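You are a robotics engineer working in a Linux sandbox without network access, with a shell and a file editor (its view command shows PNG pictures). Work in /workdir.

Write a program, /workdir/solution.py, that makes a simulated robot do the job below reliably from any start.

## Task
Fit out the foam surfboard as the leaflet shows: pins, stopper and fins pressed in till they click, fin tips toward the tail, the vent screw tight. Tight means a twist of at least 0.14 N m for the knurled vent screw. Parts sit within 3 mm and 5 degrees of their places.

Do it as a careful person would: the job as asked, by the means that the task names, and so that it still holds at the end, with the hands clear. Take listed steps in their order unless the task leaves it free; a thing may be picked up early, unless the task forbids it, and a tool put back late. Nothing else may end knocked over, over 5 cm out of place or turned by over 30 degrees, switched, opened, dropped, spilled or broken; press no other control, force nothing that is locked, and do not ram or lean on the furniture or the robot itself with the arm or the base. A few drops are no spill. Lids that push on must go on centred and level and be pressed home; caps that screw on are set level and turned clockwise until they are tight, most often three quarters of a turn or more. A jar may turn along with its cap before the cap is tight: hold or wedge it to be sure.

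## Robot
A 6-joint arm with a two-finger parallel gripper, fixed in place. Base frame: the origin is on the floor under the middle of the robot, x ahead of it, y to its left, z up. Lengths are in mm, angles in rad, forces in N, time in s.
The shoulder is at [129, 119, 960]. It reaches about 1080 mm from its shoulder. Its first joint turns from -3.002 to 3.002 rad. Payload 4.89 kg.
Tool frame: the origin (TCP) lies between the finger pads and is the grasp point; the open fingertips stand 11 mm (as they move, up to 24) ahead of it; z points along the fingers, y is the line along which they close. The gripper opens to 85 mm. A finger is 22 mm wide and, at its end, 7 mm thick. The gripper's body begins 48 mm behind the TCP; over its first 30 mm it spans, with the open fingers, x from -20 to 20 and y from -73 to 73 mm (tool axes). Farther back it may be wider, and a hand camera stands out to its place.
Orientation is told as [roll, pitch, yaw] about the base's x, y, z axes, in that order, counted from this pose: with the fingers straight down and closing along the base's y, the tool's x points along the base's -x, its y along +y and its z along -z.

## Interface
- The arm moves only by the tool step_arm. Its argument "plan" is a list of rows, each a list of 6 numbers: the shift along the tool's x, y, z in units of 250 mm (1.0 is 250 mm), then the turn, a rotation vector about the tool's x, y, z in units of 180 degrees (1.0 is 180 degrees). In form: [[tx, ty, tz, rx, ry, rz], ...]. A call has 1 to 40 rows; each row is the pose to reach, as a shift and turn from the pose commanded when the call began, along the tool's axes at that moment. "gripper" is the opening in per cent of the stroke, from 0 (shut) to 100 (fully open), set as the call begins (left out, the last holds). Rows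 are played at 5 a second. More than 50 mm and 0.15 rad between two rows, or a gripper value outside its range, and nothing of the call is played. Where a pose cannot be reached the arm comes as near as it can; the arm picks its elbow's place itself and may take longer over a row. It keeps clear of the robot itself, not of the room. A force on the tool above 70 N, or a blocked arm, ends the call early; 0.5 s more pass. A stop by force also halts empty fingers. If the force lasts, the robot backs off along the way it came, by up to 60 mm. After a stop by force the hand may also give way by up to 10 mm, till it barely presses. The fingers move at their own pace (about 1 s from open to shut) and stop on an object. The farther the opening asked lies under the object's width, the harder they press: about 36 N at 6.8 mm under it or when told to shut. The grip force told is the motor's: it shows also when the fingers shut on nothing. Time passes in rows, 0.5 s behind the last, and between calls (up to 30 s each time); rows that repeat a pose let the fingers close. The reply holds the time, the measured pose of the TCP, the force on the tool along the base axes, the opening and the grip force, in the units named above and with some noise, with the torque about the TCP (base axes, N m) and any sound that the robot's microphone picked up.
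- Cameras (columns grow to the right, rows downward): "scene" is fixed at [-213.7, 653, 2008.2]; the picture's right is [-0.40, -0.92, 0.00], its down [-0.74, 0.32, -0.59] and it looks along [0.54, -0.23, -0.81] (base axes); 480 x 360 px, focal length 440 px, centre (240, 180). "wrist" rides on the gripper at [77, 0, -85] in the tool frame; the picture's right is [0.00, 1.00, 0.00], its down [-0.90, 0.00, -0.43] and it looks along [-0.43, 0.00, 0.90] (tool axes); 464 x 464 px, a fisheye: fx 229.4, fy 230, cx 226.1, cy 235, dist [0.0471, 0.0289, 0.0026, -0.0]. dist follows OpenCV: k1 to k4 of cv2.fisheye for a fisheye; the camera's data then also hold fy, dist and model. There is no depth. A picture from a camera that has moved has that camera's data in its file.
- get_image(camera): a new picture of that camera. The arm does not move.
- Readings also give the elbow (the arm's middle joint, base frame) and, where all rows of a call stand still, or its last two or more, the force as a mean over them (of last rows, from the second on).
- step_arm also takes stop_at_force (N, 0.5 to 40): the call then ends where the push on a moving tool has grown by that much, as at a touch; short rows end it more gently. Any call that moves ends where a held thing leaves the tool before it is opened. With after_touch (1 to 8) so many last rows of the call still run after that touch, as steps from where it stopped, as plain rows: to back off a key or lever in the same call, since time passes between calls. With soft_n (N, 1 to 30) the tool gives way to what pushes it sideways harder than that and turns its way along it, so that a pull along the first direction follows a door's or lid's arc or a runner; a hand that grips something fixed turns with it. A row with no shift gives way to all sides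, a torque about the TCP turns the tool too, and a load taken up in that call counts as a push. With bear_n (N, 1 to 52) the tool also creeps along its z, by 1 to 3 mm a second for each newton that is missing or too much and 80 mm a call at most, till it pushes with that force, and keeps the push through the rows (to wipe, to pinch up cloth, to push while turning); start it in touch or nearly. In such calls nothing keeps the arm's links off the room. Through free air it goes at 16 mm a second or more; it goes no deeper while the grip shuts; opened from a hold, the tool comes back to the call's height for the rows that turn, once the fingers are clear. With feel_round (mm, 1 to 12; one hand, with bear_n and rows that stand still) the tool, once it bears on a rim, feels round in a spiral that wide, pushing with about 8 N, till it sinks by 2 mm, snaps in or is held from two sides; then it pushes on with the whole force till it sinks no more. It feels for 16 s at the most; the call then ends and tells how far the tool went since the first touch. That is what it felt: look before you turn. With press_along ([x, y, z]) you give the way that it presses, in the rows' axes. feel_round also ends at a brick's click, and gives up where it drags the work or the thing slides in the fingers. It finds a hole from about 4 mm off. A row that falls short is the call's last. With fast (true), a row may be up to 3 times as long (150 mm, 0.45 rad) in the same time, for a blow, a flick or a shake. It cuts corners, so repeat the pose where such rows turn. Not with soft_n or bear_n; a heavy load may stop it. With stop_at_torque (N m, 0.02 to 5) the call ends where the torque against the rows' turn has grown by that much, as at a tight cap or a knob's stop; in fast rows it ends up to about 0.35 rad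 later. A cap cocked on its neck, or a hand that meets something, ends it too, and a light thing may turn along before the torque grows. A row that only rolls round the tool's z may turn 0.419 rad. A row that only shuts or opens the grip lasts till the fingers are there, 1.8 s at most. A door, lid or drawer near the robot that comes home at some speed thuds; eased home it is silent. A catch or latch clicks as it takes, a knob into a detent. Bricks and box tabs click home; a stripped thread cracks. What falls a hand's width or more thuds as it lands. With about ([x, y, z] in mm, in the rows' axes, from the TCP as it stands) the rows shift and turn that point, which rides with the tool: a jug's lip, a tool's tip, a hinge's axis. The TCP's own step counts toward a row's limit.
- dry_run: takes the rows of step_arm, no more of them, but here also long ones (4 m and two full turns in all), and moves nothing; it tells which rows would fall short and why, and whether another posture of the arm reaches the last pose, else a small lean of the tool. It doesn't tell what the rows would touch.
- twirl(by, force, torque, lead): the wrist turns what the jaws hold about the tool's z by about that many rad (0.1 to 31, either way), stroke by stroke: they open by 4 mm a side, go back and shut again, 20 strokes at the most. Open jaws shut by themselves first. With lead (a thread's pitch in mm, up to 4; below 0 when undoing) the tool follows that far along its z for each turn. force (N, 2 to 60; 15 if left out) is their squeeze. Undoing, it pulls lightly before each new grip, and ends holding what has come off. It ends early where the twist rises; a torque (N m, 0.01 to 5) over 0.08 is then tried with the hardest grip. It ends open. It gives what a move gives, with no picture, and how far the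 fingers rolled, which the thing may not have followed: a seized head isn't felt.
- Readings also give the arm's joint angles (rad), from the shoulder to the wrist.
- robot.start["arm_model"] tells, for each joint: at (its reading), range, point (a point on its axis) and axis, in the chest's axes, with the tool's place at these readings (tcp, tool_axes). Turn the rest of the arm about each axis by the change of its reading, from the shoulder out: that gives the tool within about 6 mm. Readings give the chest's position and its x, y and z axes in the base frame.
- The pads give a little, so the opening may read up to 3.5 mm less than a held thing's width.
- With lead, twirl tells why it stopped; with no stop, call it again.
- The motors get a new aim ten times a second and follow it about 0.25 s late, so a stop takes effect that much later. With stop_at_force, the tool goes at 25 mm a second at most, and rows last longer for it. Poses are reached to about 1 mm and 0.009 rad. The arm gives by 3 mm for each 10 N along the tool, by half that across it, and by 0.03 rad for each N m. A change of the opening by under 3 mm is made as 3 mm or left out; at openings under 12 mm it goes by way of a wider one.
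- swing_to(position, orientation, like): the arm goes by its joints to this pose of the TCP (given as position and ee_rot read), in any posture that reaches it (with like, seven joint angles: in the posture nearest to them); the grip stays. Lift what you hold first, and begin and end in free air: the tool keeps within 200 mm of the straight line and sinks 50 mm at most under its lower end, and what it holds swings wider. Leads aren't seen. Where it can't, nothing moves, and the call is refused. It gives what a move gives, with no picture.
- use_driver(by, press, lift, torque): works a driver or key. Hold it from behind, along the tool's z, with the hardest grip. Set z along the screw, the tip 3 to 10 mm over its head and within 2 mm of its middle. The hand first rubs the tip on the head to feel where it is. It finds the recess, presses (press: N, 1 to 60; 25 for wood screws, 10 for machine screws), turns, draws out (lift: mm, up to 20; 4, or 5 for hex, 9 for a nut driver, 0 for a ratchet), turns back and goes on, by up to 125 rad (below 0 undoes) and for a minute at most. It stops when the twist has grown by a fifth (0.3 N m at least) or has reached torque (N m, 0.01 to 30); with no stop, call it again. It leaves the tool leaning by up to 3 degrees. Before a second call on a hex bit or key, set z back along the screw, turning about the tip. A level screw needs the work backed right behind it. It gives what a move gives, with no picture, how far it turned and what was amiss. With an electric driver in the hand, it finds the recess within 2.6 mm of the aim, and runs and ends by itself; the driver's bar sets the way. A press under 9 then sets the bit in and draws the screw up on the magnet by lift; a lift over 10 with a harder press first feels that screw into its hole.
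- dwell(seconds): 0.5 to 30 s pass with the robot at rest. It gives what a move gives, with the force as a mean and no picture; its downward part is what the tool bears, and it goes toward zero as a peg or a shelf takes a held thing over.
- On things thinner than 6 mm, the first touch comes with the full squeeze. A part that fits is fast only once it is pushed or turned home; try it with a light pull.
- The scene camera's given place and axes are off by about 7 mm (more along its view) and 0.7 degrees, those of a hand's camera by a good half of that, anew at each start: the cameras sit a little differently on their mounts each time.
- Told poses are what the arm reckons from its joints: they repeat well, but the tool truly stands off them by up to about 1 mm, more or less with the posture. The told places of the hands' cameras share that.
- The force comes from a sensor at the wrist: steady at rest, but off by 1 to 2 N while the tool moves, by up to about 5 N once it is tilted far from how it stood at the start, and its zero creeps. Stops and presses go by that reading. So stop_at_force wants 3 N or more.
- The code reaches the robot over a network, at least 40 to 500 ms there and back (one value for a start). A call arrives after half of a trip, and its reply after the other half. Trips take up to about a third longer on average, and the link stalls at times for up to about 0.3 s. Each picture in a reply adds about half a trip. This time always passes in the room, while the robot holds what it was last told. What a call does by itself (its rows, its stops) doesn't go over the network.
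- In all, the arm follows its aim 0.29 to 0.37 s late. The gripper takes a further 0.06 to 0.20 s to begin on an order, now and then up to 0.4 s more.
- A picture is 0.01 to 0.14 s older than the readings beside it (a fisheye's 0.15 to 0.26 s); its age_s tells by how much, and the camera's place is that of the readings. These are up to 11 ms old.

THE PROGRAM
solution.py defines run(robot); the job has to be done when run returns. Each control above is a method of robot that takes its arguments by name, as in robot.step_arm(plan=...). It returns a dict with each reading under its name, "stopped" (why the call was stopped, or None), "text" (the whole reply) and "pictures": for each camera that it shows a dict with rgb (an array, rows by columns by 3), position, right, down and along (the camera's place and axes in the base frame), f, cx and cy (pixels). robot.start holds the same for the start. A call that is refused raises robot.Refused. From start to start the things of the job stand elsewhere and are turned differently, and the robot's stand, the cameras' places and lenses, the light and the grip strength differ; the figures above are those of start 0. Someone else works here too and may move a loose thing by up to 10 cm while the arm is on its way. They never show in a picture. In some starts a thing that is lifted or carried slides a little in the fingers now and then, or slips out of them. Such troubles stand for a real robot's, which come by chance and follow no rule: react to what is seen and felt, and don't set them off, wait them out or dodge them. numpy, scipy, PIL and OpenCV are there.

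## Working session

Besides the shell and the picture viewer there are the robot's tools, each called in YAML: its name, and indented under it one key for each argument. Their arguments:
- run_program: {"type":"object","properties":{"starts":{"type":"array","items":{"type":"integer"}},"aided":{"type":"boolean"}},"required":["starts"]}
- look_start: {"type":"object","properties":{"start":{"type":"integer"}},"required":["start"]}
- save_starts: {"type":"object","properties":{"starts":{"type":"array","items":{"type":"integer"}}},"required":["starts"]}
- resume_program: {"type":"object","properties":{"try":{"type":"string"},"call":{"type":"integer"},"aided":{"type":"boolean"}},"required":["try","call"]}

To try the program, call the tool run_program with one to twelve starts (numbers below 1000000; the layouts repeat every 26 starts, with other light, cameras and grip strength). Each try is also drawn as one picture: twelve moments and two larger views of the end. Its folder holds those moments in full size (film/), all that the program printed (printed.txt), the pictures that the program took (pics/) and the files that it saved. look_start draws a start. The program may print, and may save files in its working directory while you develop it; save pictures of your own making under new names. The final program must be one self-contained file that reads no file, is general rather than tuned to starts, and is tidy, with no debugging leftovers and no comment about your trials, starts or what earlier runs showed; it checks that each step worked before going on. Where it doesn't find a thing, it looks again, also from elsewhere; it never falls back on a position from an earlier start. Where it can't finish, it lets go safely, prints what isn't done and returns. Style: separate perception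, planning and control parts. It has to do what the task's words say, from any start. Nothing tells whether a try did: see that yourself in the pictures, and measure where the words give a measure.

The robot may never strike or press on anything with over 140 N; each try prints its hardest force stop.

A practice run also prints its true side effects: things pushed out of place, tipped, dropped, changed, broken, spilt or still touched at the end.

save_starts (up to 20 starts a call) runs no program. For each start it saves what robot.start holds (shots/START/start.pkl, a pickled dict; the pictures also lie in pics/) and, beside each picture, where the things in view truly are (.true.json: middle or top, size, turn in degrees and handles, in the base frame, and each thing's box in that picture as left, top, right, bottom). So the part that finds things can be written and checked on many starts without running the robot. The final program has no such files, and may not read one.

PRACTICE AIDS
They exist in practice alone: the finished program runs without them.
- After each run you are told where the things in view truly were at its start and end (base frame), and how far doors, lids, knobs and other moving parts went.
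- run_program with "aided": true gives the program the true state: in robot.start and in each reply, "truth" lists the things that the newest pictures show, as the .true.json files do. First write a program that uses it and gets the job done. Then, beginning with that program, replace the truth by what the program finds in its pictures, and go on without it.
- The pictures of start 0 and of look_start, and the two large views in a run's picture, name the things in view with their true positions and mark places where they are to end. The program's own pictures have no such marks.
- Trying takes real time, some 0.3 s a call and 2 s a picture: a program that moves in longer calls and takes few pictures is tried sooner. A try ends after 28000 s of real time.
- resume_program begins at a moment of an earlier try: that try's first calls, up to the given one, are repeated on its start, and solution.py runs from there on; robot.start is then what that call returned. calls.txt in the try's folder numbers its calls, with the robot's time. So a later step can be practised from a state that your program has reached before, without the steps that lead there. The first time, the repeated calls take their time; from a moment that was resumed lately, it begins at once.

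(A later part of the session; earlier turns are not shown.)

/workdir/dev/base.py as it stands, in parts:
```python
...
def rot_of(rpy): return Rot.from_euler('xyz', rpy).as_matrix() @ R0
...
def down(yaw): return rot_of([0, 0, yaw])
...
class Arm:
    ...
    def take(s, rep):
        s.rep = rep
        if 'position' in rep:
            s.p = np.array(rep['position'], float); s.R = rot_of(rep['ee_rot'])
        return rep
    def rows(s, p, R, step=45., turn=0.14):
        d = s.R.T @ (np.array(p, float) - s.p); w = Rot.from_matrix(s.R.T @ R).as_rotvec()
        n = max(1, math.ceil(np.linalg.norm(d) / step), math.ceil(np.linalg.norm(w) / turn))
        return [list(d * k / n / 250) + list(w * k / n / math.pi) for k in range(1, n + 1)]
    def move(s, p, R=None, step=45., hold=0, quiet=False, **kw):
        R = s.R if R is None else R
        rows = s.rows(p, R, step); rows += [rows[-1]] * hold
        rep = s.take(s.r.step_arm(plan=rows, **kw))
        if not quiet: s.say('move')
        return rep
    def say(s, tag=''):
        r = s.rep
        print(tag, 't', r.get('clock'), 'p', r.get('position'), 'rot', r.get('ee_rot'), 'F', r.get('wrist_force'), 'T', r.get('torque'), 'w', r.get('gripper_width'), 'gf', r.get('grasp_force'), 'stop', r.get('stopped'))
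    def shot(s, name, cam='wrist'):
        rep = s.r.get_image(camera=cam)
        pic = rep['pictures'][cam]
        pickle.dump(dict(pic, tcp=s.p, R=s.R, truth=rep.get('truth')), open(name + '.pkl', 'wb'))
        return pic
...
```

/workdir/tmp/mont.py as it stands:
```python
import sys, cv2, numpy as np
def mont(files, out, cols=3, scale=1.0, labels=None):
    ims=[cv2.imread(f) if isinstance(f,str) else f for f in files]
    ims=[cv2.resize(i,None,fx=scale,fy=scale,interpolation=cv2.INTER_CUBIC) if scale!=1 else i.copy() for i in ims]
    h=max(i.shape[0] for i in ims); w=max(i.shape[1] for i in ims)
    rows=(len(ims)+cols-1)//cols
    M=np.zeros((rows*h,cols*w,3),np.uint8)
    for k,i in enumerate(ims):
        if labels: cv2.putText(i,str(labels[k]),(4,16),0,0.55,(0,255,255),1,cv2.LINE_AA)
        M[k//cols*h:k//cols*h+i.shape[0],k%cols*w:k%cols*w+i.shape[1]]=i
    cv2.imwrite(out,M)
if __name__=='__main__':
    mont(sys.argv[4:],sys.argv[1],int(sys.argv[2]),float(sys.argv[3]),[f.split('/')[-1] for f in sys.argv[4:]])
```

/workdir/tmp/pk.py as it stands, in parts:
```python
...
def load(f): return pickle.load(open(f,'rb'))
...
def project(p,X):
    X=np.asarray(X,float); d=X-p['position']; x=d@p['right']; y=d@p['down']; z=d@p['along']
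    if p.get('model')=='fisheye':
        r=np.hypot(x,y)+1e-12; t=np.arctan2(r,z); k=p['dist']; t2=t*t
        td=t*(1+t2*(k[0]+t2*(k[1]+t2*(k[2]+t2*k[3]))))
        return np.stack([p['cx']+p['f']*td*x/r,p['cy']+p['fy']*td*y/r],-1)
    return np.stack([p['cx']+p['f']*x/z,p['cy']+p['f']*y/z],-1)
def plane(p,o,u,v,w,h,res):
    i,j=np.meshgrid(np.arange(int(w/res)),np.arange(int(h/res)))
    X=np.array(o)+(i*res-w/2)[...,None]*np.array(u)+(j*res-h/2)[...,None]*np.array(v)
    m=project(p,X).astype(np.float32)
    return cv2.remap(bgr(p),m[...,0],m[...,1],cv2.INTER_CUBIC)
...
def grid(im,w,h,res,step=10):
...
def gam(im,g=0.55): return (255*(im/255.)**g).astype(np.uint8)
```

View /workdir/tmp/m1.png

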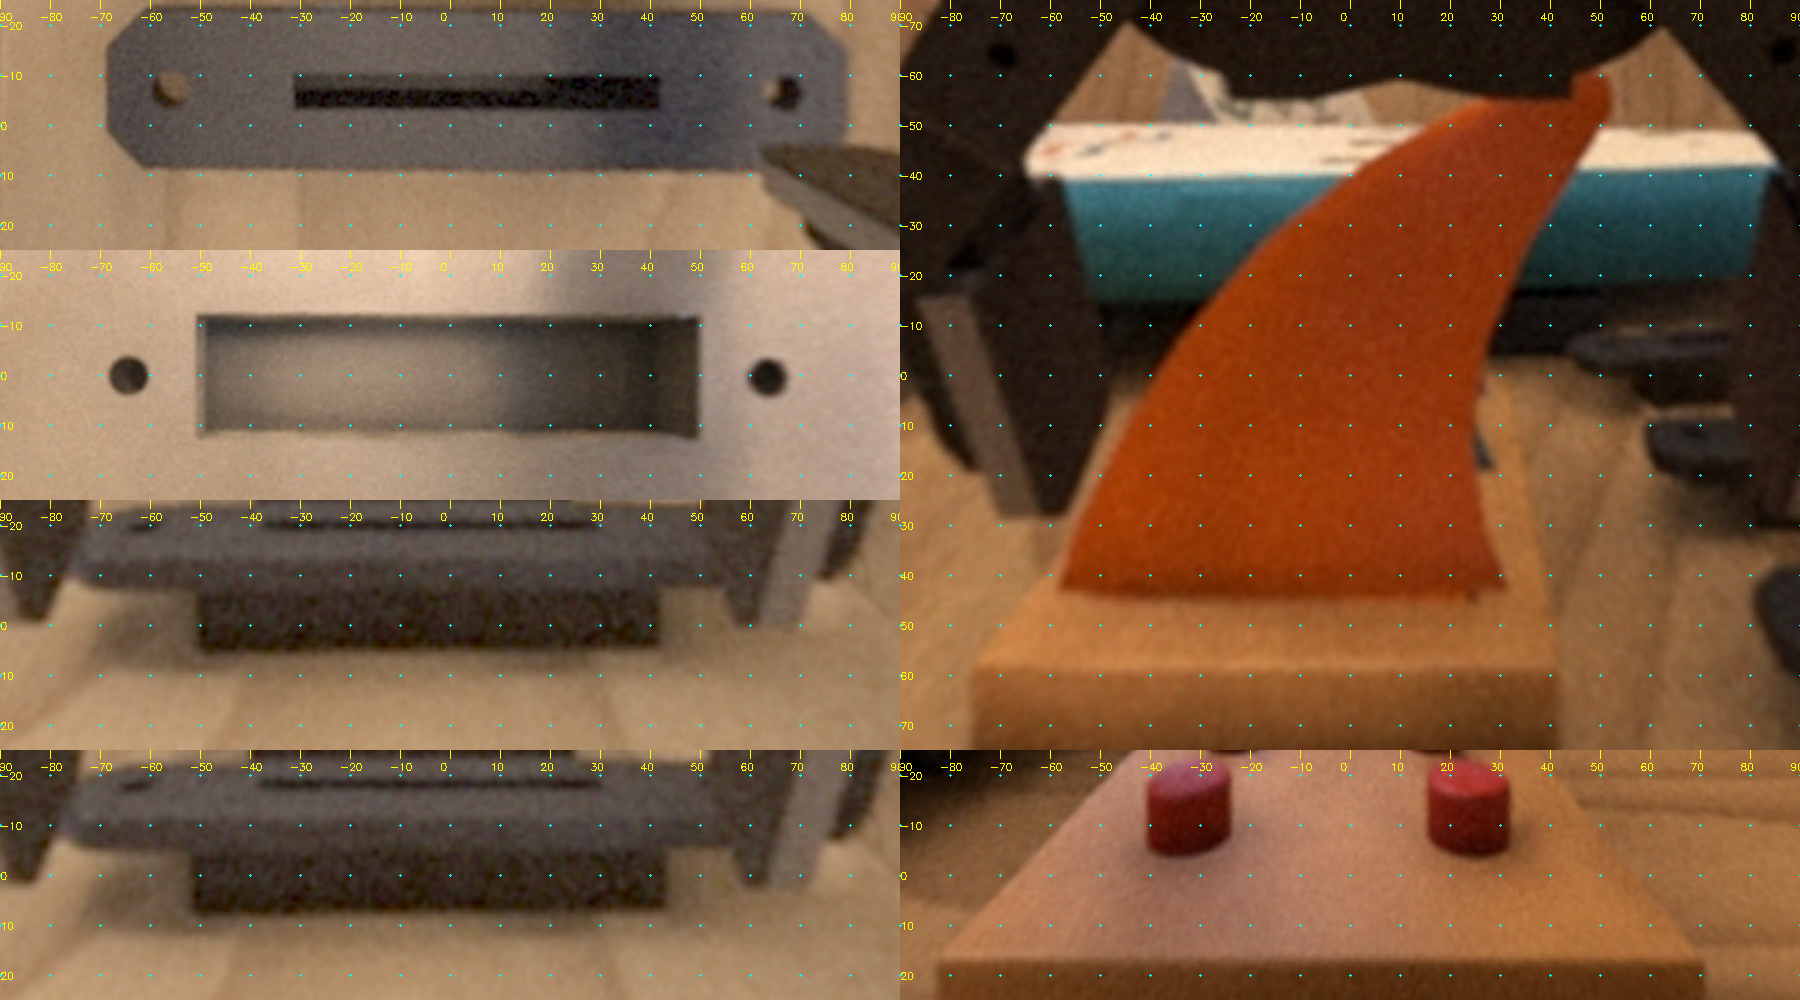

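```bash
cd /workdir
cat > dev/e1.py <<'E'
def run(robot):
    a = Arm(robot)
    a.move([750,-125,950],down(0))
    for i in range(3):
        a.take(robot.dwell(seconds=0.5)); a.say('dw')
    for d in ([1,0,0],[1,0,0],[-.5,0,0],[-.5,0,0],[0,.5,0],[0,.5,0],[0,-.5,0],[0,0,.5],[0,0,-.5]):
        a.take(robot.step_arm(plan=[[x/250 for x in d]+[0,0,0]])); a.say(str(d))
    k=0
    c=np.array([770,-125,820.])
    for yaw,tilt,roll,h in ((0,0,0,130),(0,-0.5,0,110),(0,0.45,0,110),(0,0,0.5,110),(0,0,-0.5,110),(1.57,0,0,110),(2.9,0,0,110),(-1.57,0,0,110),(-1.57,0.45,0,110),(0,0,0,60)):
        R=rot_of([roll,tilt,yaw])
        p=c+R@np.array([-20,0,-h])
        a.move(p,R); a.take(robot.dwell(seconds=0.5)); a.say('dw'); a.shot('k%d'%k); k+=1
    a.move([800,-80,880],down(0),gripper=0,hold=4)
    a.move([800,-80,830],down(0),step=5,stop_at_force=4); print(a.rep['text'])
    a.take(robot.dwell(seconds=0.5)); a.say('dw')
    a.move([800,-80,880],down(0))
    a.shot('closed')
E
cat dev/base.py dev/e1.py > solution.py
```

```text
(no output)
```

run_program:
  starts: [4]
  aided: true

```text
start 4: the program ran to its end; ended at 57 s after 48 calls; force stops 0; side effects: none; picture: runs/006_start4/film.png
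truly, at the start (base frame, mm): fin box middle [672.0, 62.0, 752.0], turned -78.0 degrees; fin box middle [660.0, 168.0, 752.0], turned -90.0 degrees; fin box middle [655.0, 258.0, 752.0], turned -89.0 degrees; push pin middle [641.0, -395.0, 765.0], turned -90.0 degrees; push pin middle [641.0, -455.0, 765.0], turned -90.0 degrees; push pin middle [691.0, -395.0, 765.0], turned -90.0 degrees; push pin middle [691.0, -455.0, 765.0], turned -90.0 degrees; push pin middle [741.0, -395.0, 765.0], turned -90.0 degrees; push pin middle [741.0, -455.0, 765.0], turned -90.0 degrees; knurled vent screw middle [796.0, -395.0, 769.0], turned -90.0 degrees; leash stopper middle [796.0, -455.0, 768.0], turned -90.0 degrees; centre fin middle [821.0, 250.0, 810.0], turned -90.0 degrees; side fin middle [821.0, 190.0, 805.0], turned -90.0 degrees; side fin middle [821.0, 130.0, 805.0], turned -90.0 degrees
truly, at the end (base frame, mm): fin box middle [672.0, 62.0, 752.0], turned -78.0 degrees; fin box middle [660.0, 168.0, 752.0], turned -90.0 degrees; fin box middle [655.0, 258.0, 752.0], turned -89.0 degrees; push pin middle [641.0, -395.0, 765.0], turned -90.0 degrees; push pin middle [641.0, -455.0, 765.0], turned -90.0 degrees; push pin middle [691.0, -395.0, 765.0], turned -90.0 degrees; push pin middle [691.0, -455.0, 765.0], turned -90.0 degrees; push pin middle [741.0, -395.0, 765.0], turned -90.0 degrees; push pin middle [741.0, -455.0, 765.0], turned -90.0 degrees; knurled vent screw middle [796.0, -395.0, 769.0], turned -90.0 degrees; leash stopper middle [796.0, -455.0, 768.0], turned -90.0 degrees; centre fin middle [821.0, 250.0, 810.0], turned -90.0 degrees; side fin middle [821.0, 190.0, 805.0], turned -90.0 degrees; side fin middle [821.0, 130.0, 805.0],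 turned -90.0 degrees
0] F [0.1, 0.0, -0.6] T [0.04, -0.01, 0.01] w 85.2 gf 0.1 stop None
move t 34.2 p [770.7, -105.0, 930.7] rot [0.0, 0.0, 1.574] F [-0.1, 0.2, -0.2] T [-0.02, 0.0, 0.01] w 85.2 gf 0.0 stop None
dw t 35.3 p [770.6, -105.1, 930.7] rot [0.002, 0.0, 1.574] F [0.1, 0.4, -0.3] T [-0.04, 0.02, 0.01] w 85.2 gf 0.1 stop None
move t 38.1 p [753.8, -117.4, 929.7] rot [0.0, 0.0, 2.702] F [0.4, -0.1, -0.1] T [0.02, 0.06, 0.01] w 85.2 gf 0.1 stop None
dw t 39.3 p [753.8, -117.4, 929.7] rot [0.0, 0.0, 2.7] F [0.5, 0.2, 0.0] T [-0.01, 0.09, 0.01] w 85.2 gf 0.1 stop None
move t 40.5 p [753.8, -117.4, 929.7] rot [0.0, 0.0, 2.7] F [0.4, -0.1, 0.1] T [0.02, 0.07, 0.01] w 85.2 gf 0.0 stop None
dw t 41.6 p [753.8, -117.4, 929.7] rot [0.0, 0.0, 2.7] F [0.1, 0.0, 0.0] T [0.01, 0.03, 0.01] w 85.2 gf 0.0 stop None
move t 42.9 p [754.2, -116.0, 929.8] rot [0.0, 0.0, 2.7] F [0.3, -0.1, -0.1] T [0.02, 0.05, 0.01] w 85.2 gf 0.0 stop None
dw t 44.0 p [754.2, -116.0, 929.8] rot [0.0, 0.0, 2.7] F [0.3, -0.4, 0.2] T [0.06, 0.04, 0.01] w 85.2 gf 0.1 stop None
move t 49.1 p [789.7, -124.8, 879.4] rot [-0.002, 0.002, 0.003] F [-0.1, -0.1, 0.4] T [0.0, 0.0, 0.01] w 85.2 gf 0.0 stop None
dw t 50.2 p [789.8, -124.8, 879.5] rot [-0.002, 0.002, 0.003] F [-0.1, 0.1, 0.6] T [-0.02, 0.01, 0.02] w 85.2 gf 0.1 stop None
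move t 52.4 p [800.2, -80.0, 880.3] rot [-0.005, 0.002, 0.003] F [0.1, -0.5, 0.2] T [0.09, 0.01, 0.0] w 0.0 gf 27.1 stop None
move t 54.7 p [800.2, -80.1, 854.4] rot [0.0, -0.005, 0.004] F [0.1, 0.2, 1.1] T [0.01, 0.05, 0.01] w 0.0 gf 26.3 stop stopped in row 8: the force on the tool changed by as much as was asked; the commanded pose now lies on the row's line, as far along as the tool got
clock: 54.7
position: [800.2, -80.1, 854.4]
ee_rot: [0.0, -0.005, 0.004]
wrist_force: [0.1, 0.2, 1.1]
torque: [0.01, 0.05, 0.01]
gripper_width: 0.0
grasp_force: 26.3
joint angles: [-0.29, 0.73, 0.0, 1.319, 2.054, 1.571, -0.291]
elbow: [334.1, -74.0, 1277.0]
joints allow a turn about the tool's z of: [3.316, -2.618]
chest position: [-0.1, -0.0, 960.2]
chest axes: [[1.0, 0.0, 0.0], [0.0, 1.0, 0.0], [0.0, 0.0, 1.0]]
stopped in row 8: the force on the tool changed by as much as was asked; the commanded pose now lies on the row's line, as far along as the tool got
dw t 55.8 p [800.2, -80.1, 854.4] rot [0.0, -0.005, 0.004] F [0.3, 0.1, 0.4] T [0.0, 0.06, 0.03] w 0.0 gf 27.3 stop None
move t 56.8 p [800.3, -80.3, 880.8] rot [0.002, -0.002, -0.005] F [0.0, 0.1, 0.0] T [-0.01, 0.0, 0.0] w 0.0 gf 26.8 stop None
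```

```bash
cd /workdir; cat $(ls -d runs/* | tail -1)/printed.txt | head -36 | cut -c1-150
```

```text
move t 2.3 p [750.0, -125.1, 949.9] rot [0.0, 0.002, 0.0] F [-0.5, -0.6, 0.0] T [0.07, -0.08, 0.0] w 85.2 gf 0.0 stop None
dw t 3.5 p [750.0, -125.0, 950.0] rot [0.0, 0.0, 0.0] F [-0.5, -0.4, 0.2] T [0.05, -0.07, 0.01] w 85.2 gf 0.0 stop None
dw t 4.6 p [750.0, -125.0, 949.9] rot [0.0, 0.0, 0.0] F [-0.4, -0.7, 0.0] T [0.09, -0.05, 0.01] w 85.2 gf 0.0 stop None
dw t 5.7 p [750.0, -125.0, 949.9] rot [0.0, 0.0, 0.0] F [-0.7, -0.4, 0.2] T [0.04, -0.09, 0.01] w 85.2 gf 0.0 stop None
[1, 0, 0] t 6.8 p [749.1, -125.3, 949.6] rot [0.0, 0.0, 0.0] F [-0.4, -0.3, 0.0] T [0.04, -0.07, 0.02] w 85.2 gf 0.1 stop None
[1, 0, 0] t 7.8 p [747.9, -124.8, 949.7] rot [0.0, 0.0, 0.0] F [0.3, -0.3, -0.3] T [0.04, 0.04, 0.0] w 85.2 gf 0.1 stop None
[-0.5, 0, 0] t 8.8 p [748.0, -124.9, 949.5] rot [0.0, 0.0, 0.0] F [0.0, -0.3, -0.1] T [0.05, 0.01, 0.0] w 85.2 gf 0.0 stop None
[-0.5, 0, 0] t 9.8 p [749.0, -124.5, 949.5] rot [0.0, 0.0, 0.0] F [-0.2, -0.2, 0.0] T [0.04, -0.04, 0.01] w 85.2 gf 0.1 stop None
[0, 0.5, 0] t 10.8 p [749.0, -124.5, 949.5] rot [0.0, 0.0, 0.0] F [0.1, -0.5, -0.1] T [0.08, 0.01, 0.01] w 85.2 gf 0.2 stop None
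[0, 0.5, 0] t 11.8 p [749.0, -124.5, 949.5] rot [0.0, 0.0, 0.0] F [0.1, -0.3, -0.1] T [0.06, 0.0, 0.0] w 85.2 gf 0.1 stop None
[0, -0.5, 0] t 12.9 p [749.0, -124.5, 949.5] rot [0.0, 0.0, 0.0] F [0.1, -0.4, -0.3] T [0.07, 0.01, 0.01] w 85.2 gf 0.0 stop None
[0, 0, 0.5] t 13.9 p [749.0, -124.6, 949.5] rot [0.0, 0.0, 0.0] F [-0.2, -0.4, -0.3] T [0.06, -0.03, 0.0] w 85.2 gf 0.0 stop None
[0, 0, -0.5] t 14.9 p [749.0, -124.6, 949.5] rot [0.0, 0.0, 0.0] F [-0.2, -0.3, -0.3] T [0.05, -0.03, 0.0] w 85.2 gf 0.1 stop None
move t 15.9 p [789.8, -125.4, 949.7] rot [0.0, 0.002, 0.0] F [-0.2, -0.1, -0.1] T [0.02, -0.03, 0.01] w 85.2 gf 0.0 stop None
dw t 17.1 p [790.2, -125.1, 949.9] rot [0.0, 0.0, 0.0] F [-0.3, -0.1, 0.0] T [0.01, -0.05, 0.02] w 85.2 gf 0.1 stop None
move t 18.9 p [734.8, -124.6, 927.0] rot [-0.005, -0.499, 0.002] F [0.4, 0.0, -2.0] T [0.03, -0.1, 0.01] w 85.2 gf 0.0 stop None
dw t 20.0 p [735.0, -124.6, 927.0] rot [-0.003, -0.499, 0.002] F [0.7, 0.2, -1.6] T [0.0, -0.04, -0.01] w 85.2 gf 0.1 stop None
move t 22.8 p [836.1, -125.5, 910.8] rot [0.0, 0.449, -0.002] F [0.2, -0.3, 1.3] T [0.04, -0.01, -0.02] w 85.2 gf 0.1 stop None
dw t 23.9 p [835.7, -125.6, 910.5] rot [0.002, 0.45, 0.0] F [0.4, 0.1, 1.5] T [-0.02, -0.01, -0.01] w 85.2 gf 0.1 stop None
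move t 25.9 p [790.2, -176.7, 916.3] rot [0.499, 0.002, 0.0] F [0.3, -0.4, 0.5] T [-0.04, 0.09, 0.0] w 85.2 gf 0.0 stop None
dw t 27.0 p [790.2, -176.8, 916.5] rot [0.499, 0.002, -0.002] F [0.4, -0.5, 0.3] T [-0.01, 0.09, 0.01] w 85.2 gf 0.0 stop None
move t 29.6 p [789.4, -72.4, 916.5] rot [-0.499, -0.005, 0.0] F [0.0, 0.1, -0.6] T [0.04, -0.03, 0.03] w 85.2 gf 0.1 stop None
dw t 30.8 p [789.3, -72.8, 916.1] rot [-0.499, -0.004, 0.0] F [0.1, 0.0, -0.6] T [0.04, -0.01, 0.01] w 85.2 gf 0.1 stop None
move t 34.2 p [770.7, -105.0, 930.7] rot [0.0, 0.0, 1.574] F [-0.1, 0.2, -0.2] T [-0.02, 0.0, 0.01] w 85.2 gf 0.0 stop None
dw t 35.3 p [770.6, -105.1, 930.7] rot [0.002, 0.0, 1.574] F [0.1, 0.4, -0.3] T [-0.04, 0.02, 0.01] w 85.2 gf 0.1 stop None
move t 38.1 p [753.8, -117.4, 929.7] rot [0.0, 0.0, 2.702] F [0.4, -0.1, -0.1] T [0.02, 0.06, 0.01] w 85.2 gf 0.1 stop None
dw t 39.3 p [753.8, -117.4, 929.7] rot [0.0, 0.0, 2.7] F [0.5, 0.2, 0.0] T [-0.01, 0.09, 0.01] w 85.2 gf 0.1 stop None
move t 40.5 p [753.8, -117.4, 929.7] rot [0.0, 0.0, 2.7] F [0.4, -0.1, 0.1] T [0.02, 0.07, 0.01] w 85.2 gf 0.0 stop None
dw t 41.6 p [753.8, -117.4, 929.7] rot [0.0, 0.0, 2.7] F [0.1, 0.0, 0.0] T [0.01, 0.03, 0.01] w 85.2 gf 0.0 stop None
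move t 42.9 p [754.2, -116.0, 929.8] rot [0.0, 0.0, 2.7] F [0.3, -0.1, -0.1] T [0.02, 0.05, 0.01] w 85.2 gf 0.0 stop None
dw t 44.0 p [754.2, -116.0, 929.8] rot [0.0, 0.0, 2.7] F [0.3, -0.4, 0.2] T [0.06, 0.04, 0.01] w 85.2 gf 0.1 stop None
move t 49.1 p [789.7, -124.8, 879.4] rot [-0.002, 0.002, 0.003] F [-0.1, -0.1, 0.4] T [0.0, 0.0, 0.01] w 85.2 gf 0.0 stop None
dw t 50.2 p [789.8, -124.8, 879.5] rot [-0.002, 0.002, 0.003] F [-0.1, 0.1, 0.6] T [-0.02, 0.01, 0.02] w 85.2 gf 0.1 stop None
move t 52.4 p [800.2, -80.0, 880.3] rot [-0.005, 0.002, 0.003] F [0.1, -0.5, 0.2] T [0.09, 0.01, 0.0] w 0.0 gf 27.1 stop None
move t 54.7 p [800.2, -80.1, 854.4] rot [0.0, -0.005, 0.004] F [0.1, 0.2, 1.1] T [0.01, 0.05, 0.01] w 0.0 gf 26.3 stop stopped in row 8: the force on 
clock: 54.7
```

```bash
cd /workdir/tmp; cat > cal1.py <<'E'
from pk import *; from mont import *
from scipy.optimize import least_squares
from scipy.spatial.transform import Rotation as Rot
from scipy.ndimage import map_coordinates, gaussian_filter1d
P=[load('../runs/006_start4/k%d.pkl'%k) for k in (0,1,2,3,4,5,6,9)]
F=np.array([[-64,0],[64,0],[56,122],[184,122],[56,-122],[184,-122],[155,0],[-40,-80.]]); RAD=[4]*6+[16,16]
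def corr(p,x):
    C=np.column_stack([p['right'],p['down'],p['along']]); U,_,V=np.linalg.svd(C); C=U@V
    C2=C@Rot.from_rotvec(x[3:6]).as_matrix(); q=dict(p,position=p['position']+C@x[:3],right=C2[:,0],down=C2[:,1],along=C2[:,2])
    if len(x)>6: q['f']=p['f']+x[6]; q['fy']=p['fy']+x[6]; q['cx']=p['cx']+x[7]; q['cy']=p['cy']+x[8]
    return q
def circle(p,c,r,reach):
    g=p['rgb'][...,2].astype(float)
    if reach>4:
        w=2*(reach+r); im=plane(p,c,[1,0,0],[0,1,0],w*2,w*2,.5)[...,0].astype(np.float32)
        n=int(r*1.6/.5); yy,xx=np.mgrid[-n:n+1,-n:n+1]*.5; T=(np.hypot(xx,yy)>r).astype(np.float32)
        m=cv2.matchTemplate(im,T,cv2.TM_CCOEFF_NORMED); yy,xx=np.mgrid[:m.shape[0],:m.shape[1]]; dx=(xx+n)*.5-w; dy=(yy+n)*.5-w
        m[np.hypot(dx,dy)>reach]=-1; k=m.argmax()
        if m.flat[k]<.75: return None
        c=c+[dx.flat[k],dy.flat[k],0]
    for it in range(2):
        a=np.arange(32)*np.pi/16; n=np.stack([np.cos(a),np.sin(a),0*a],1); s=np.arange(-2.5,2.51,.1)
        uv=project(p,c+n[:,None]*(r+s)[None,:,None]); v=map_coordinates(g,[uv[...,1],uv[...,0]],order=3)
        d=gaussian_filter1d(v,4,axis=1,order=1); k=d.argmax(1); e=r+s[k]
        A=np.column_stack([n[:,:2],np.ones(32)]); x=least_squares(lambda x:A@x-e,[0,0,r],loss='soft_l1',f_scale=.2).x
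        c=c+[x[0],x[1],0]
    if np.std(A@x-e)>.5: return None
    return project(p,c),x[2]
x=np.zeros(6); X=np.column_stack([F+[698,-125],np.full(8,825.)])
for it in range(3):
    obs=[]
    for i,p in enumerate(P):
        q=corr(p,x)
        for j in range(8):
            o=circle(q,X[j],RAD[j],14 if it==0 else 4.5)
            if o: obs.append((i,j,o[0],o[1]))
    def res(v,n=6):
        Q=[corr(p,v[:n]) for p in P]; Y=v[n:].reshape(8,3)
        return np.concatenate([project(Q[i],Y[j])-uv for i,j,uv,_ in obs])
    r=least_squares(res,np.r_[x,X.ravel()],loss='soft_l1',f_scale=.5); x=r.x[:6]; X=r.x[6:].reshape(8,3)
    print(len(obs),x.round(4),np.std(r.fun))
print(X.round(2)); print([np.mean([o[3] for o in obs if o[1]==j]).round(2) for j in range(8)])
e=r.fun.reshape(-1,2)
for i in range(len(P)):
    m=np.array([o[0]==i for o in obs]); print(i,m.sum(),e[m].mean(0).round(2),e[m].std(0).round(2))
r=least_squares(lambda v:res(v,9),np.r_[x,0,0,0,X.ravel()],loss='soft_l1',f_scale=.5); print(r.x[:9].round(4),np.std(r.fun)); print(r.x[9:].reshape(8,3).round(2))
E
python3 cal1.py
```

```text
49 [-4.6723e+00 -2.8040e+00 -7.1511e+00  5.1000e-03  2.8000e-03 -9.0000e-04] 0.13756285771403193
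54 [-4.5401e+00 -2.8521e+00 -7.2714e+00  5.0000e-03  1.8000e-03 -9.0000e-04] 0.14428760546759922
54 [-4.5549e+00 -2.8653e+00 -7.2592e+00  4.9000e-03  1.9000e-03 -9.0000e-04] 0.14437710602010412
[[ 627.45 -129.47  830.41]
 [ 755.12 -129.64  830.25]
 [ 747.24   -7.58  830.1 ]
 [ 875.     -7.81  830.14]
 [ 747.15 -251.45  830.23]
 [ 874.85 -251.54  830.2 ]
 [ 845.99 -129.77  830.29]
 [ 651.39 -209.31  830.57]]
[np.float64(3.46), np.float64(3.52), np.float64(3.3), np.float64(3.26), np.float64(3.52), np.float64(3.37), np.float64(16.19), np.float64(17.18)]
0 7 [0.05 0.18] [0.13 0.02]
1 7 [-0.14 -0.  ] [0.13 0.08]
2 7 [0.02 0.  ] [0.07 0.05]
3 7 [ 0.08 -0.17] [0.04 0.13]
4 7 [ 0.09 -0.06] [0.07 0.09]
5 7 [ 0.11 -0.05] [0.14 0.13]
6 7 [-0.14 -0.05] [0.13 0.09]
7 5 [-0.08  0.21] [0.09 0.06]
[-4.8104e+00 -3.0933e+00 -7.2128e+00  7.7000e-03 -2.8000e-03 -1.4000e-03
  3.6100e-02 -1.3368e+00 -8.3370e-01] 0.13431424099443182
[[ 627.4  -129.47  830.34]
 [ 755.09 -129.68  830.18]
 [ 747.2    -7.71  830.14]
 [ 874.99   -7.72  830.12]
 [ 747.17 -251.47  830.24]
 [ 874.86 -251.44  830.28]
 [ 845.96 -129.74  830.24]
 [ 651.32 -209.35  830.52]]
```

```bash
cd /workdir/tmp; cat >> pk.py <<'E'
from scipy.spatial.transform import Rotation as Rot
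X4=np.array([-4.5549,-2.8653,-7.2592,.0049,.0019,-.0009])
def corr(p,x=X4):
    C=np.column_stack([p['right'],p['down'],p['along']]); U,_,V=np.linalg.svd(C); C=U@V
    C2=C@Rot.from_rotvec(x[3:6]).as_matrix(); return dict(p,position=p['position']+C@x[:3],right=C2[:,0],down=C2[:,1],along=C2[:,2])
def G(p,o,u,v,w,h,res=0.2,g=.6): return grid(gam(plane(p,o,u,v,w,h,res),g),w,h,res)
E
python3 -c "
from mont import *; from pk import *
P=[corr(load('../runs/005_start4/s%d.pkl'%k)) for k in range(11)]
a=np.vstack([G(P[4],[660,168,764],[1,0,0],[0,-1,0],180,50),G(P[8],[691,-130,830],[1,0,0],[0,-1,0],180,50,g=1),G(P[2],[655,275,752],[-1,0,0],[0,0,-1],180,50),G(P[2],[655,269.5,752],[-1,0,0],[0,0,-1],180,50)])
b=np.vstack([G(P[1],[821,253,810],[-1,0,0],[0,0,-1],180,150,g=1),G(P[6],[641,-425,765],[0,-1,0],[0,0,-1],180,50,g=1)])
cv2.imwrite('m1.png',np.hstack([a,b]))
"
```

```text
(no output)
```

View /workdir/tmp/m1.png

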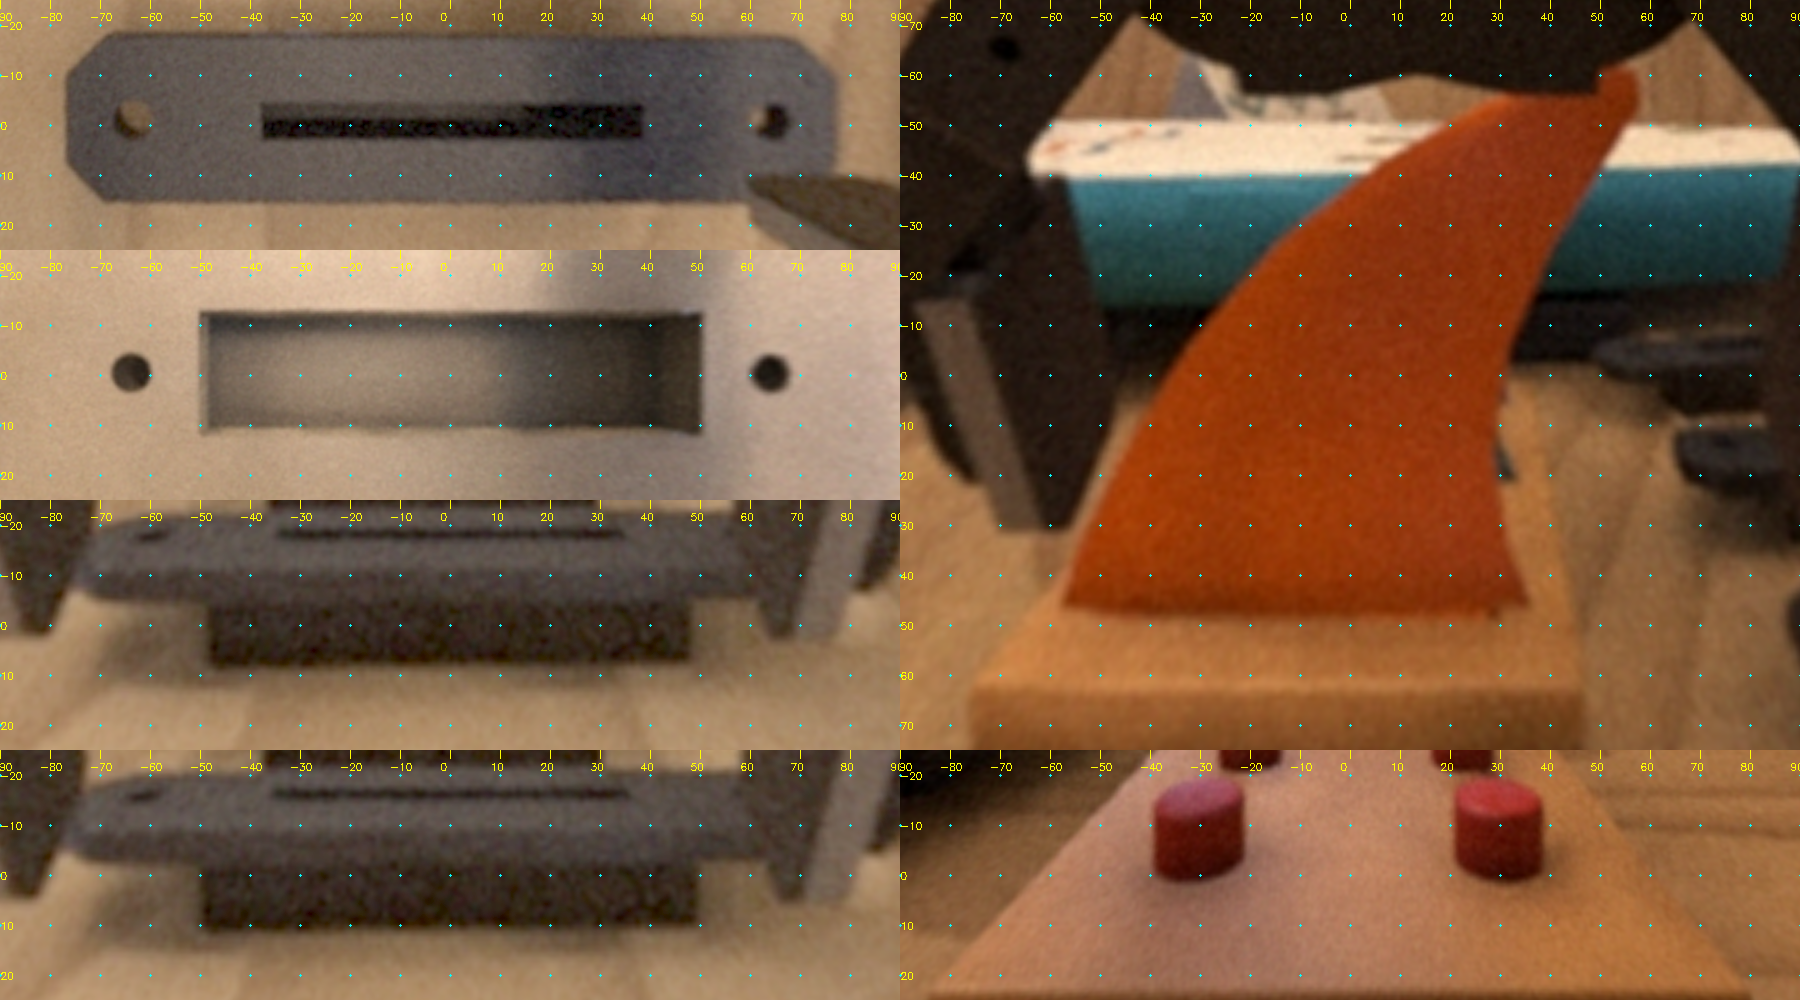

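```bash
cd /workdir
cat >> dev/base.py <<'E'
def tip(w): return 11 + math.sqrt(57.5**2 - (37 - (85.4 - w) / 2)**2) - 44
def extra(rep):
    keys = ('clock','position','ee_rot','wrist_force','torque','gripper_width','grasp_force','joint','elbow','chest')
    return ' | '.join(l for l in rep['text'].split('\n') if not l.startswith(keys))
def _say(s, tag=''):
    r = s.rep
    print(tag, r.get('clock'), r.get('position'), r.get('ee_rot'), 'F', r.get('wrist_force'), 'T', r.get('torque'), 'w', r.get('gripper_width'), r.get('grasp_force'), extra(r))
Arm.say = _say
def settle(a, p, R, tol=0.35):
    for i in range(4):
        a.move(p, R, quiet=True)
        if np.linalg.norm(a.p - p) < tol: break
    a.say('settled %d' % i)
def rel(a, dz, step=45., hold=0, tag='rel', **kw):
    n = max(1, math.ceil(abs(dz) / step)); rows = [[0, 0, dz * k / n / 250, 0, 0, 0] for k in range(1, n + 1)]
    a.take(a.r.step_arm(plan=rows + [rows[-1]] * hold, **kw)); a.say(tag)
def grip(a, w): rel(a, 0, tag='grip', gripper=w / 0.85)
def true(a, name):
    t = a.r.get_image(camera='scene')['truth']
    t = t['things'] if isinstance(t, dict) else t
    print('   TRUE', [(x['centre'], x['yaw'], x['tilt']) for x in t if name in x['name']])
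E
cat > dev/e1.py <<'E'
def run(robot):
    a = Arm(robot)
    O=np.array([691,-130,830.])
    boxes=[(660,168,0),(655,258,1)]
    for (x,y,yaw),(u,v) in zip(boxes,[(0,0),(120,122)]):
        R=down(math.radians(yaw))
        a.move([x,y,950],R,gripper=60)
        settle(a,np.array([x,y,755+tip(34)]),R)
        grip(a,0)
        a.move([x,y,930],R); a.shot('box_held%d'%u)
        R=down(0); P=O+[u,v,0]
        a.move(P+[0,0,100],R)
        settle(a,P+[0,0,15+4+tip(34)],R); a.shot('box_over%d'%u)
        rel(a,22,step=2,stop_at_force=8)
        grip(a,50); rel(a,-40); a.shot('box_in%d'%u); true(a,'box')
        grip(a,10); a.move(P+[0,0,10+tip(10)],R); rel(a,10,step=1,stop_at_force=15); rel(a,-80); true(a,'box')
    for (x,y),(u,v) in zip([(641,-395),(641,-455)],[(-64,0),(64,0)]):
        R=down(0)
        a.move([x,y,930],R,gripper=45)
        settle(a,np.array([x,y,769.5+tip(18)]),R)
        grip(a,0)
        a.move([x,y,930],R); a.shot('pin_held%d'%u)
        P=O+[u,v,6]
        a.move(P+[0,0,90],R)
        settle(a,P+[0,0,21.5+3+tip(18)],R); a.shot('pin_over%d'%u)
        rel(a,26,step=2,stop_at_force=6)
        for i in range(5): rel(a,2.5,hold=1)
        grip(a,35); rel(a,-50); a.shot('pin_in%d'%u); true(a,'pin')
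E
cat dev/base.py dev/e1.py > solution.py
```

```text
(no output)
```

run_program:
  starts: [4]
  aided: true

```text
start 4: the program ran to its end; ended at 119 s after 91 calls; force stops 0; side effects: none; picture: runs/007_start4/film.png
truly, at the start (base frame, mm): fin box middle [672.0, 62.0, 752.0], turned -78.0 degrees; fin box middle [660.0, 168.0, 752.0], turned -90.0 degrees; fin box middle [655.0, 258.0, 752.0], turned -89.0 degrees; push pin middle [641.0, -395.0, 765.0], turned -90.0 degrees; push pin middle [641.0, -455.0, 765.0], turned -90.0 degrees; push pin middle [691.0, -395.0, 765.0], turned -90.0 degrees; push pin middle [691.0, -455.0, 765.0], turned -90.0 degrees; push pin middle [741.0, -395.0, 765.0], turned -90.0 degrees; push pin middle [741.0, -455.0, 765.0], turned -90.0 degrees; knurled vent screw middle [796.0, -395.0, 769.0], turned -90.0 degrees; leash stopper middle [796.0, -455.0, 768.0], turned -90.0 degrees; centre fin middle [821.0, 250.0, 810.0], turned -90.0 degrees; side fin middle [821.0, 190.0, 805.0], turned -90.0 degrees; side fin middle [821.0, 130.0, 805.0], turned -90.0 degrees
truly, at the end (base frame, mm): fin box middle [672.0, 62.0, 752.0], turned -78.0 degrees; fin box middle [624.0, -131.0, 842.0], turned -89.0 degrees; fin box middle [811.0, -8.0, 826.0], turned -90.0 degrees; push pin middle [628.0, -131.0, 855.0], turned -90.0 degrees; push pin middle [755.0, -130.0, 840.0], turned -90.0 degrees; push pin middle [691.0, -395.0, 765.0], turned -90.0 degrees; push pin middle [691.0, -455.0, 765.0], turned -90.0 degrees; push pin middle [741.0, -395.0, 765.0], turned -90.0 degrees; push pin middle [741.0, -455.0, 765.0], turned -90.0 degrees; knurled vent screw middle [796.0, -395.0, 769.0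], turned -90.0 degrees; leash stopper middle [796.0, -455.0, 768.0], turned -90.0 degrees; centre fin middle [821.0, 250.0, 810.0], turned -90.0 degrees; side fin middle [821.0, 190.0, 805.0], turned -90.0 degrees; side fin middle [821.0, 130.0, 805.0], turned -90.0 degrees
883.3] [-0.005, -0.007, -0.002] F [-1.1, 1.3, 25.6] T [0.09, -0.03, 0.01] w 17.6 33.8 
grip 86.6 [628.6, -130.5, 883.5] [-0.005, -0.007, -0.002] F [-0.6, -0.1, -0.1] T [0.01, -0.07, 0.01] w 35.2 0.0 mean force: [-0.44, -0.07, 0.1]
rel 87.8 [627.0, -130.4, 921.5] [-0.001, 0.002, -0.002] F [0.0, -0.2, -0.6] T [0.04, 0.01, -0.02] w 35.2 0.0 
   TRUE [([628.0, -131.0, 855.0], -90.0, 0), ([641.0, -455.0, 765.0], -90.0, 0), ([691.0, -395.0, 765.0], -90.0, 0), ([691.0, -455.0, 765.0], -90.0, 0), ([741.0, -395.0, 765.0], -90.0, 0), ([741.0, -455.0, 765.0], -90.0, 0)]
move 90.6 [641.0, -455.2, 929.2] [0.001, 0.003, 0.0] F [0.5, -0.1, 0.0] T [0.01, 0.08, 0.02] w 38.4 0.1 
settled 3 95.3 [641.2, -454.9, 793.8] [0.0, 0.004, 0.0] F [0.0, -0.4, 0.4] T [0.06, 0.01, 0.0] w 38.4 0.1 
grip 97.0 [640.7, -455.1, 794.0] [-0.009, 0.0, 0.0] F [0.4, -0.2, 0.0] T [0.03, 0.06, 0.0] w 17.6 34.4 mean force: [0.31, -0.08, 0.04]
move 98.6 [640.7, -454.8, 929.9] [0.0, 0.004, 0.0] F [-0.1, 0.0, 0.0] T [0.02, 0.0, -0.01] w 17.6 33.4 
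move 102.1 [754.9, -131.5, 927.7] [0.003, -0.003, 0.0] F [0.2, -0.2, -0.4] T [0.03, 0.04, 0.0] w 17.6 33.4 
settled 3 107.2 [754.8, -130.1, 884.4] [-0.004, -0.007, 0.0] F [0.4, -0.1, 0.1] T [0.03, 0.06, 0.0] w 17.6 33.7 
rel 109.5 [754.5, -130.1, 875.0] [-0.004, -0.007, 0.0] F [0.3, -0.3, -2.8] T [0.04, 0.01, 0.02] w 17.6 34.5 stopped in row 8: the force on the tool changed by as much as was asked; the commanded pose now lies on the row's line, as far along as the tool got
rel 110.8 [754.5, -130.1, 875.1] [-0.004, -0.007, 0.0] F [-0.7, -0.2, 2.7] T [0.09, 0.1, 0.0] w 17.6 33.7 
rel 112.0 [754.8, -130.2, 872.4] [-0.004, -0.007, 0.0] F [-1.4, 0.3, 2.8] T [0.05, 0.07, 0.0] w 17.6 34.3 
rel 113.2 [754.7, -130.0, 870.6] [-0.004, -0.007, 0.0] F [-1.6, 0.2, 3.9] T [0.07, 0.1, 0.0] w 17.6 33.8 
rel 114.5 [754.6, -130.1, 870.1] [-0.004, -0.007, 0.0] F [-2.4, 0.4, 7.0] T [0.09, 0.11, 0.0] w 17.6 34.0 
rel 115.7 [754.4, -130.2, 869.3] [-0.004, -0.009, 0.0] F [-2.9, 0.8, 10.1] T [0.07, 0.13, 0.0] w 17.6 34.0 
grip 117.5 [754.4, -130.2, 869.3] [-0.004, -0.007, 0.0] F [0.3, -0.3, -0.1] T [0.04, 0.06, 0.0] w 35.2 0.1 mean force: [0.18, -0.3, 0.05]
rel 118.7 [754.5, -129.9, 913.8] [-0.005, -0.009, 0.0] F [0.1, -0.3, -0.7] T [0.05, 0.03, 0.0] w 35.2 0.2 
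   TRUE [([628.0, -131.0, 855.0], -90.0, 0), ([755.0, -130.0, 840.0], -90.0, 1), ([691.0, -395.0, 765.0], -90.0, 0), ([691.0, -455.0, 765.0], -90.0, 0), ([741.0, -395.0, 765.0], -90.0, 0), ([741.0, -455.0, 765.0], -90.0, 0)]
```

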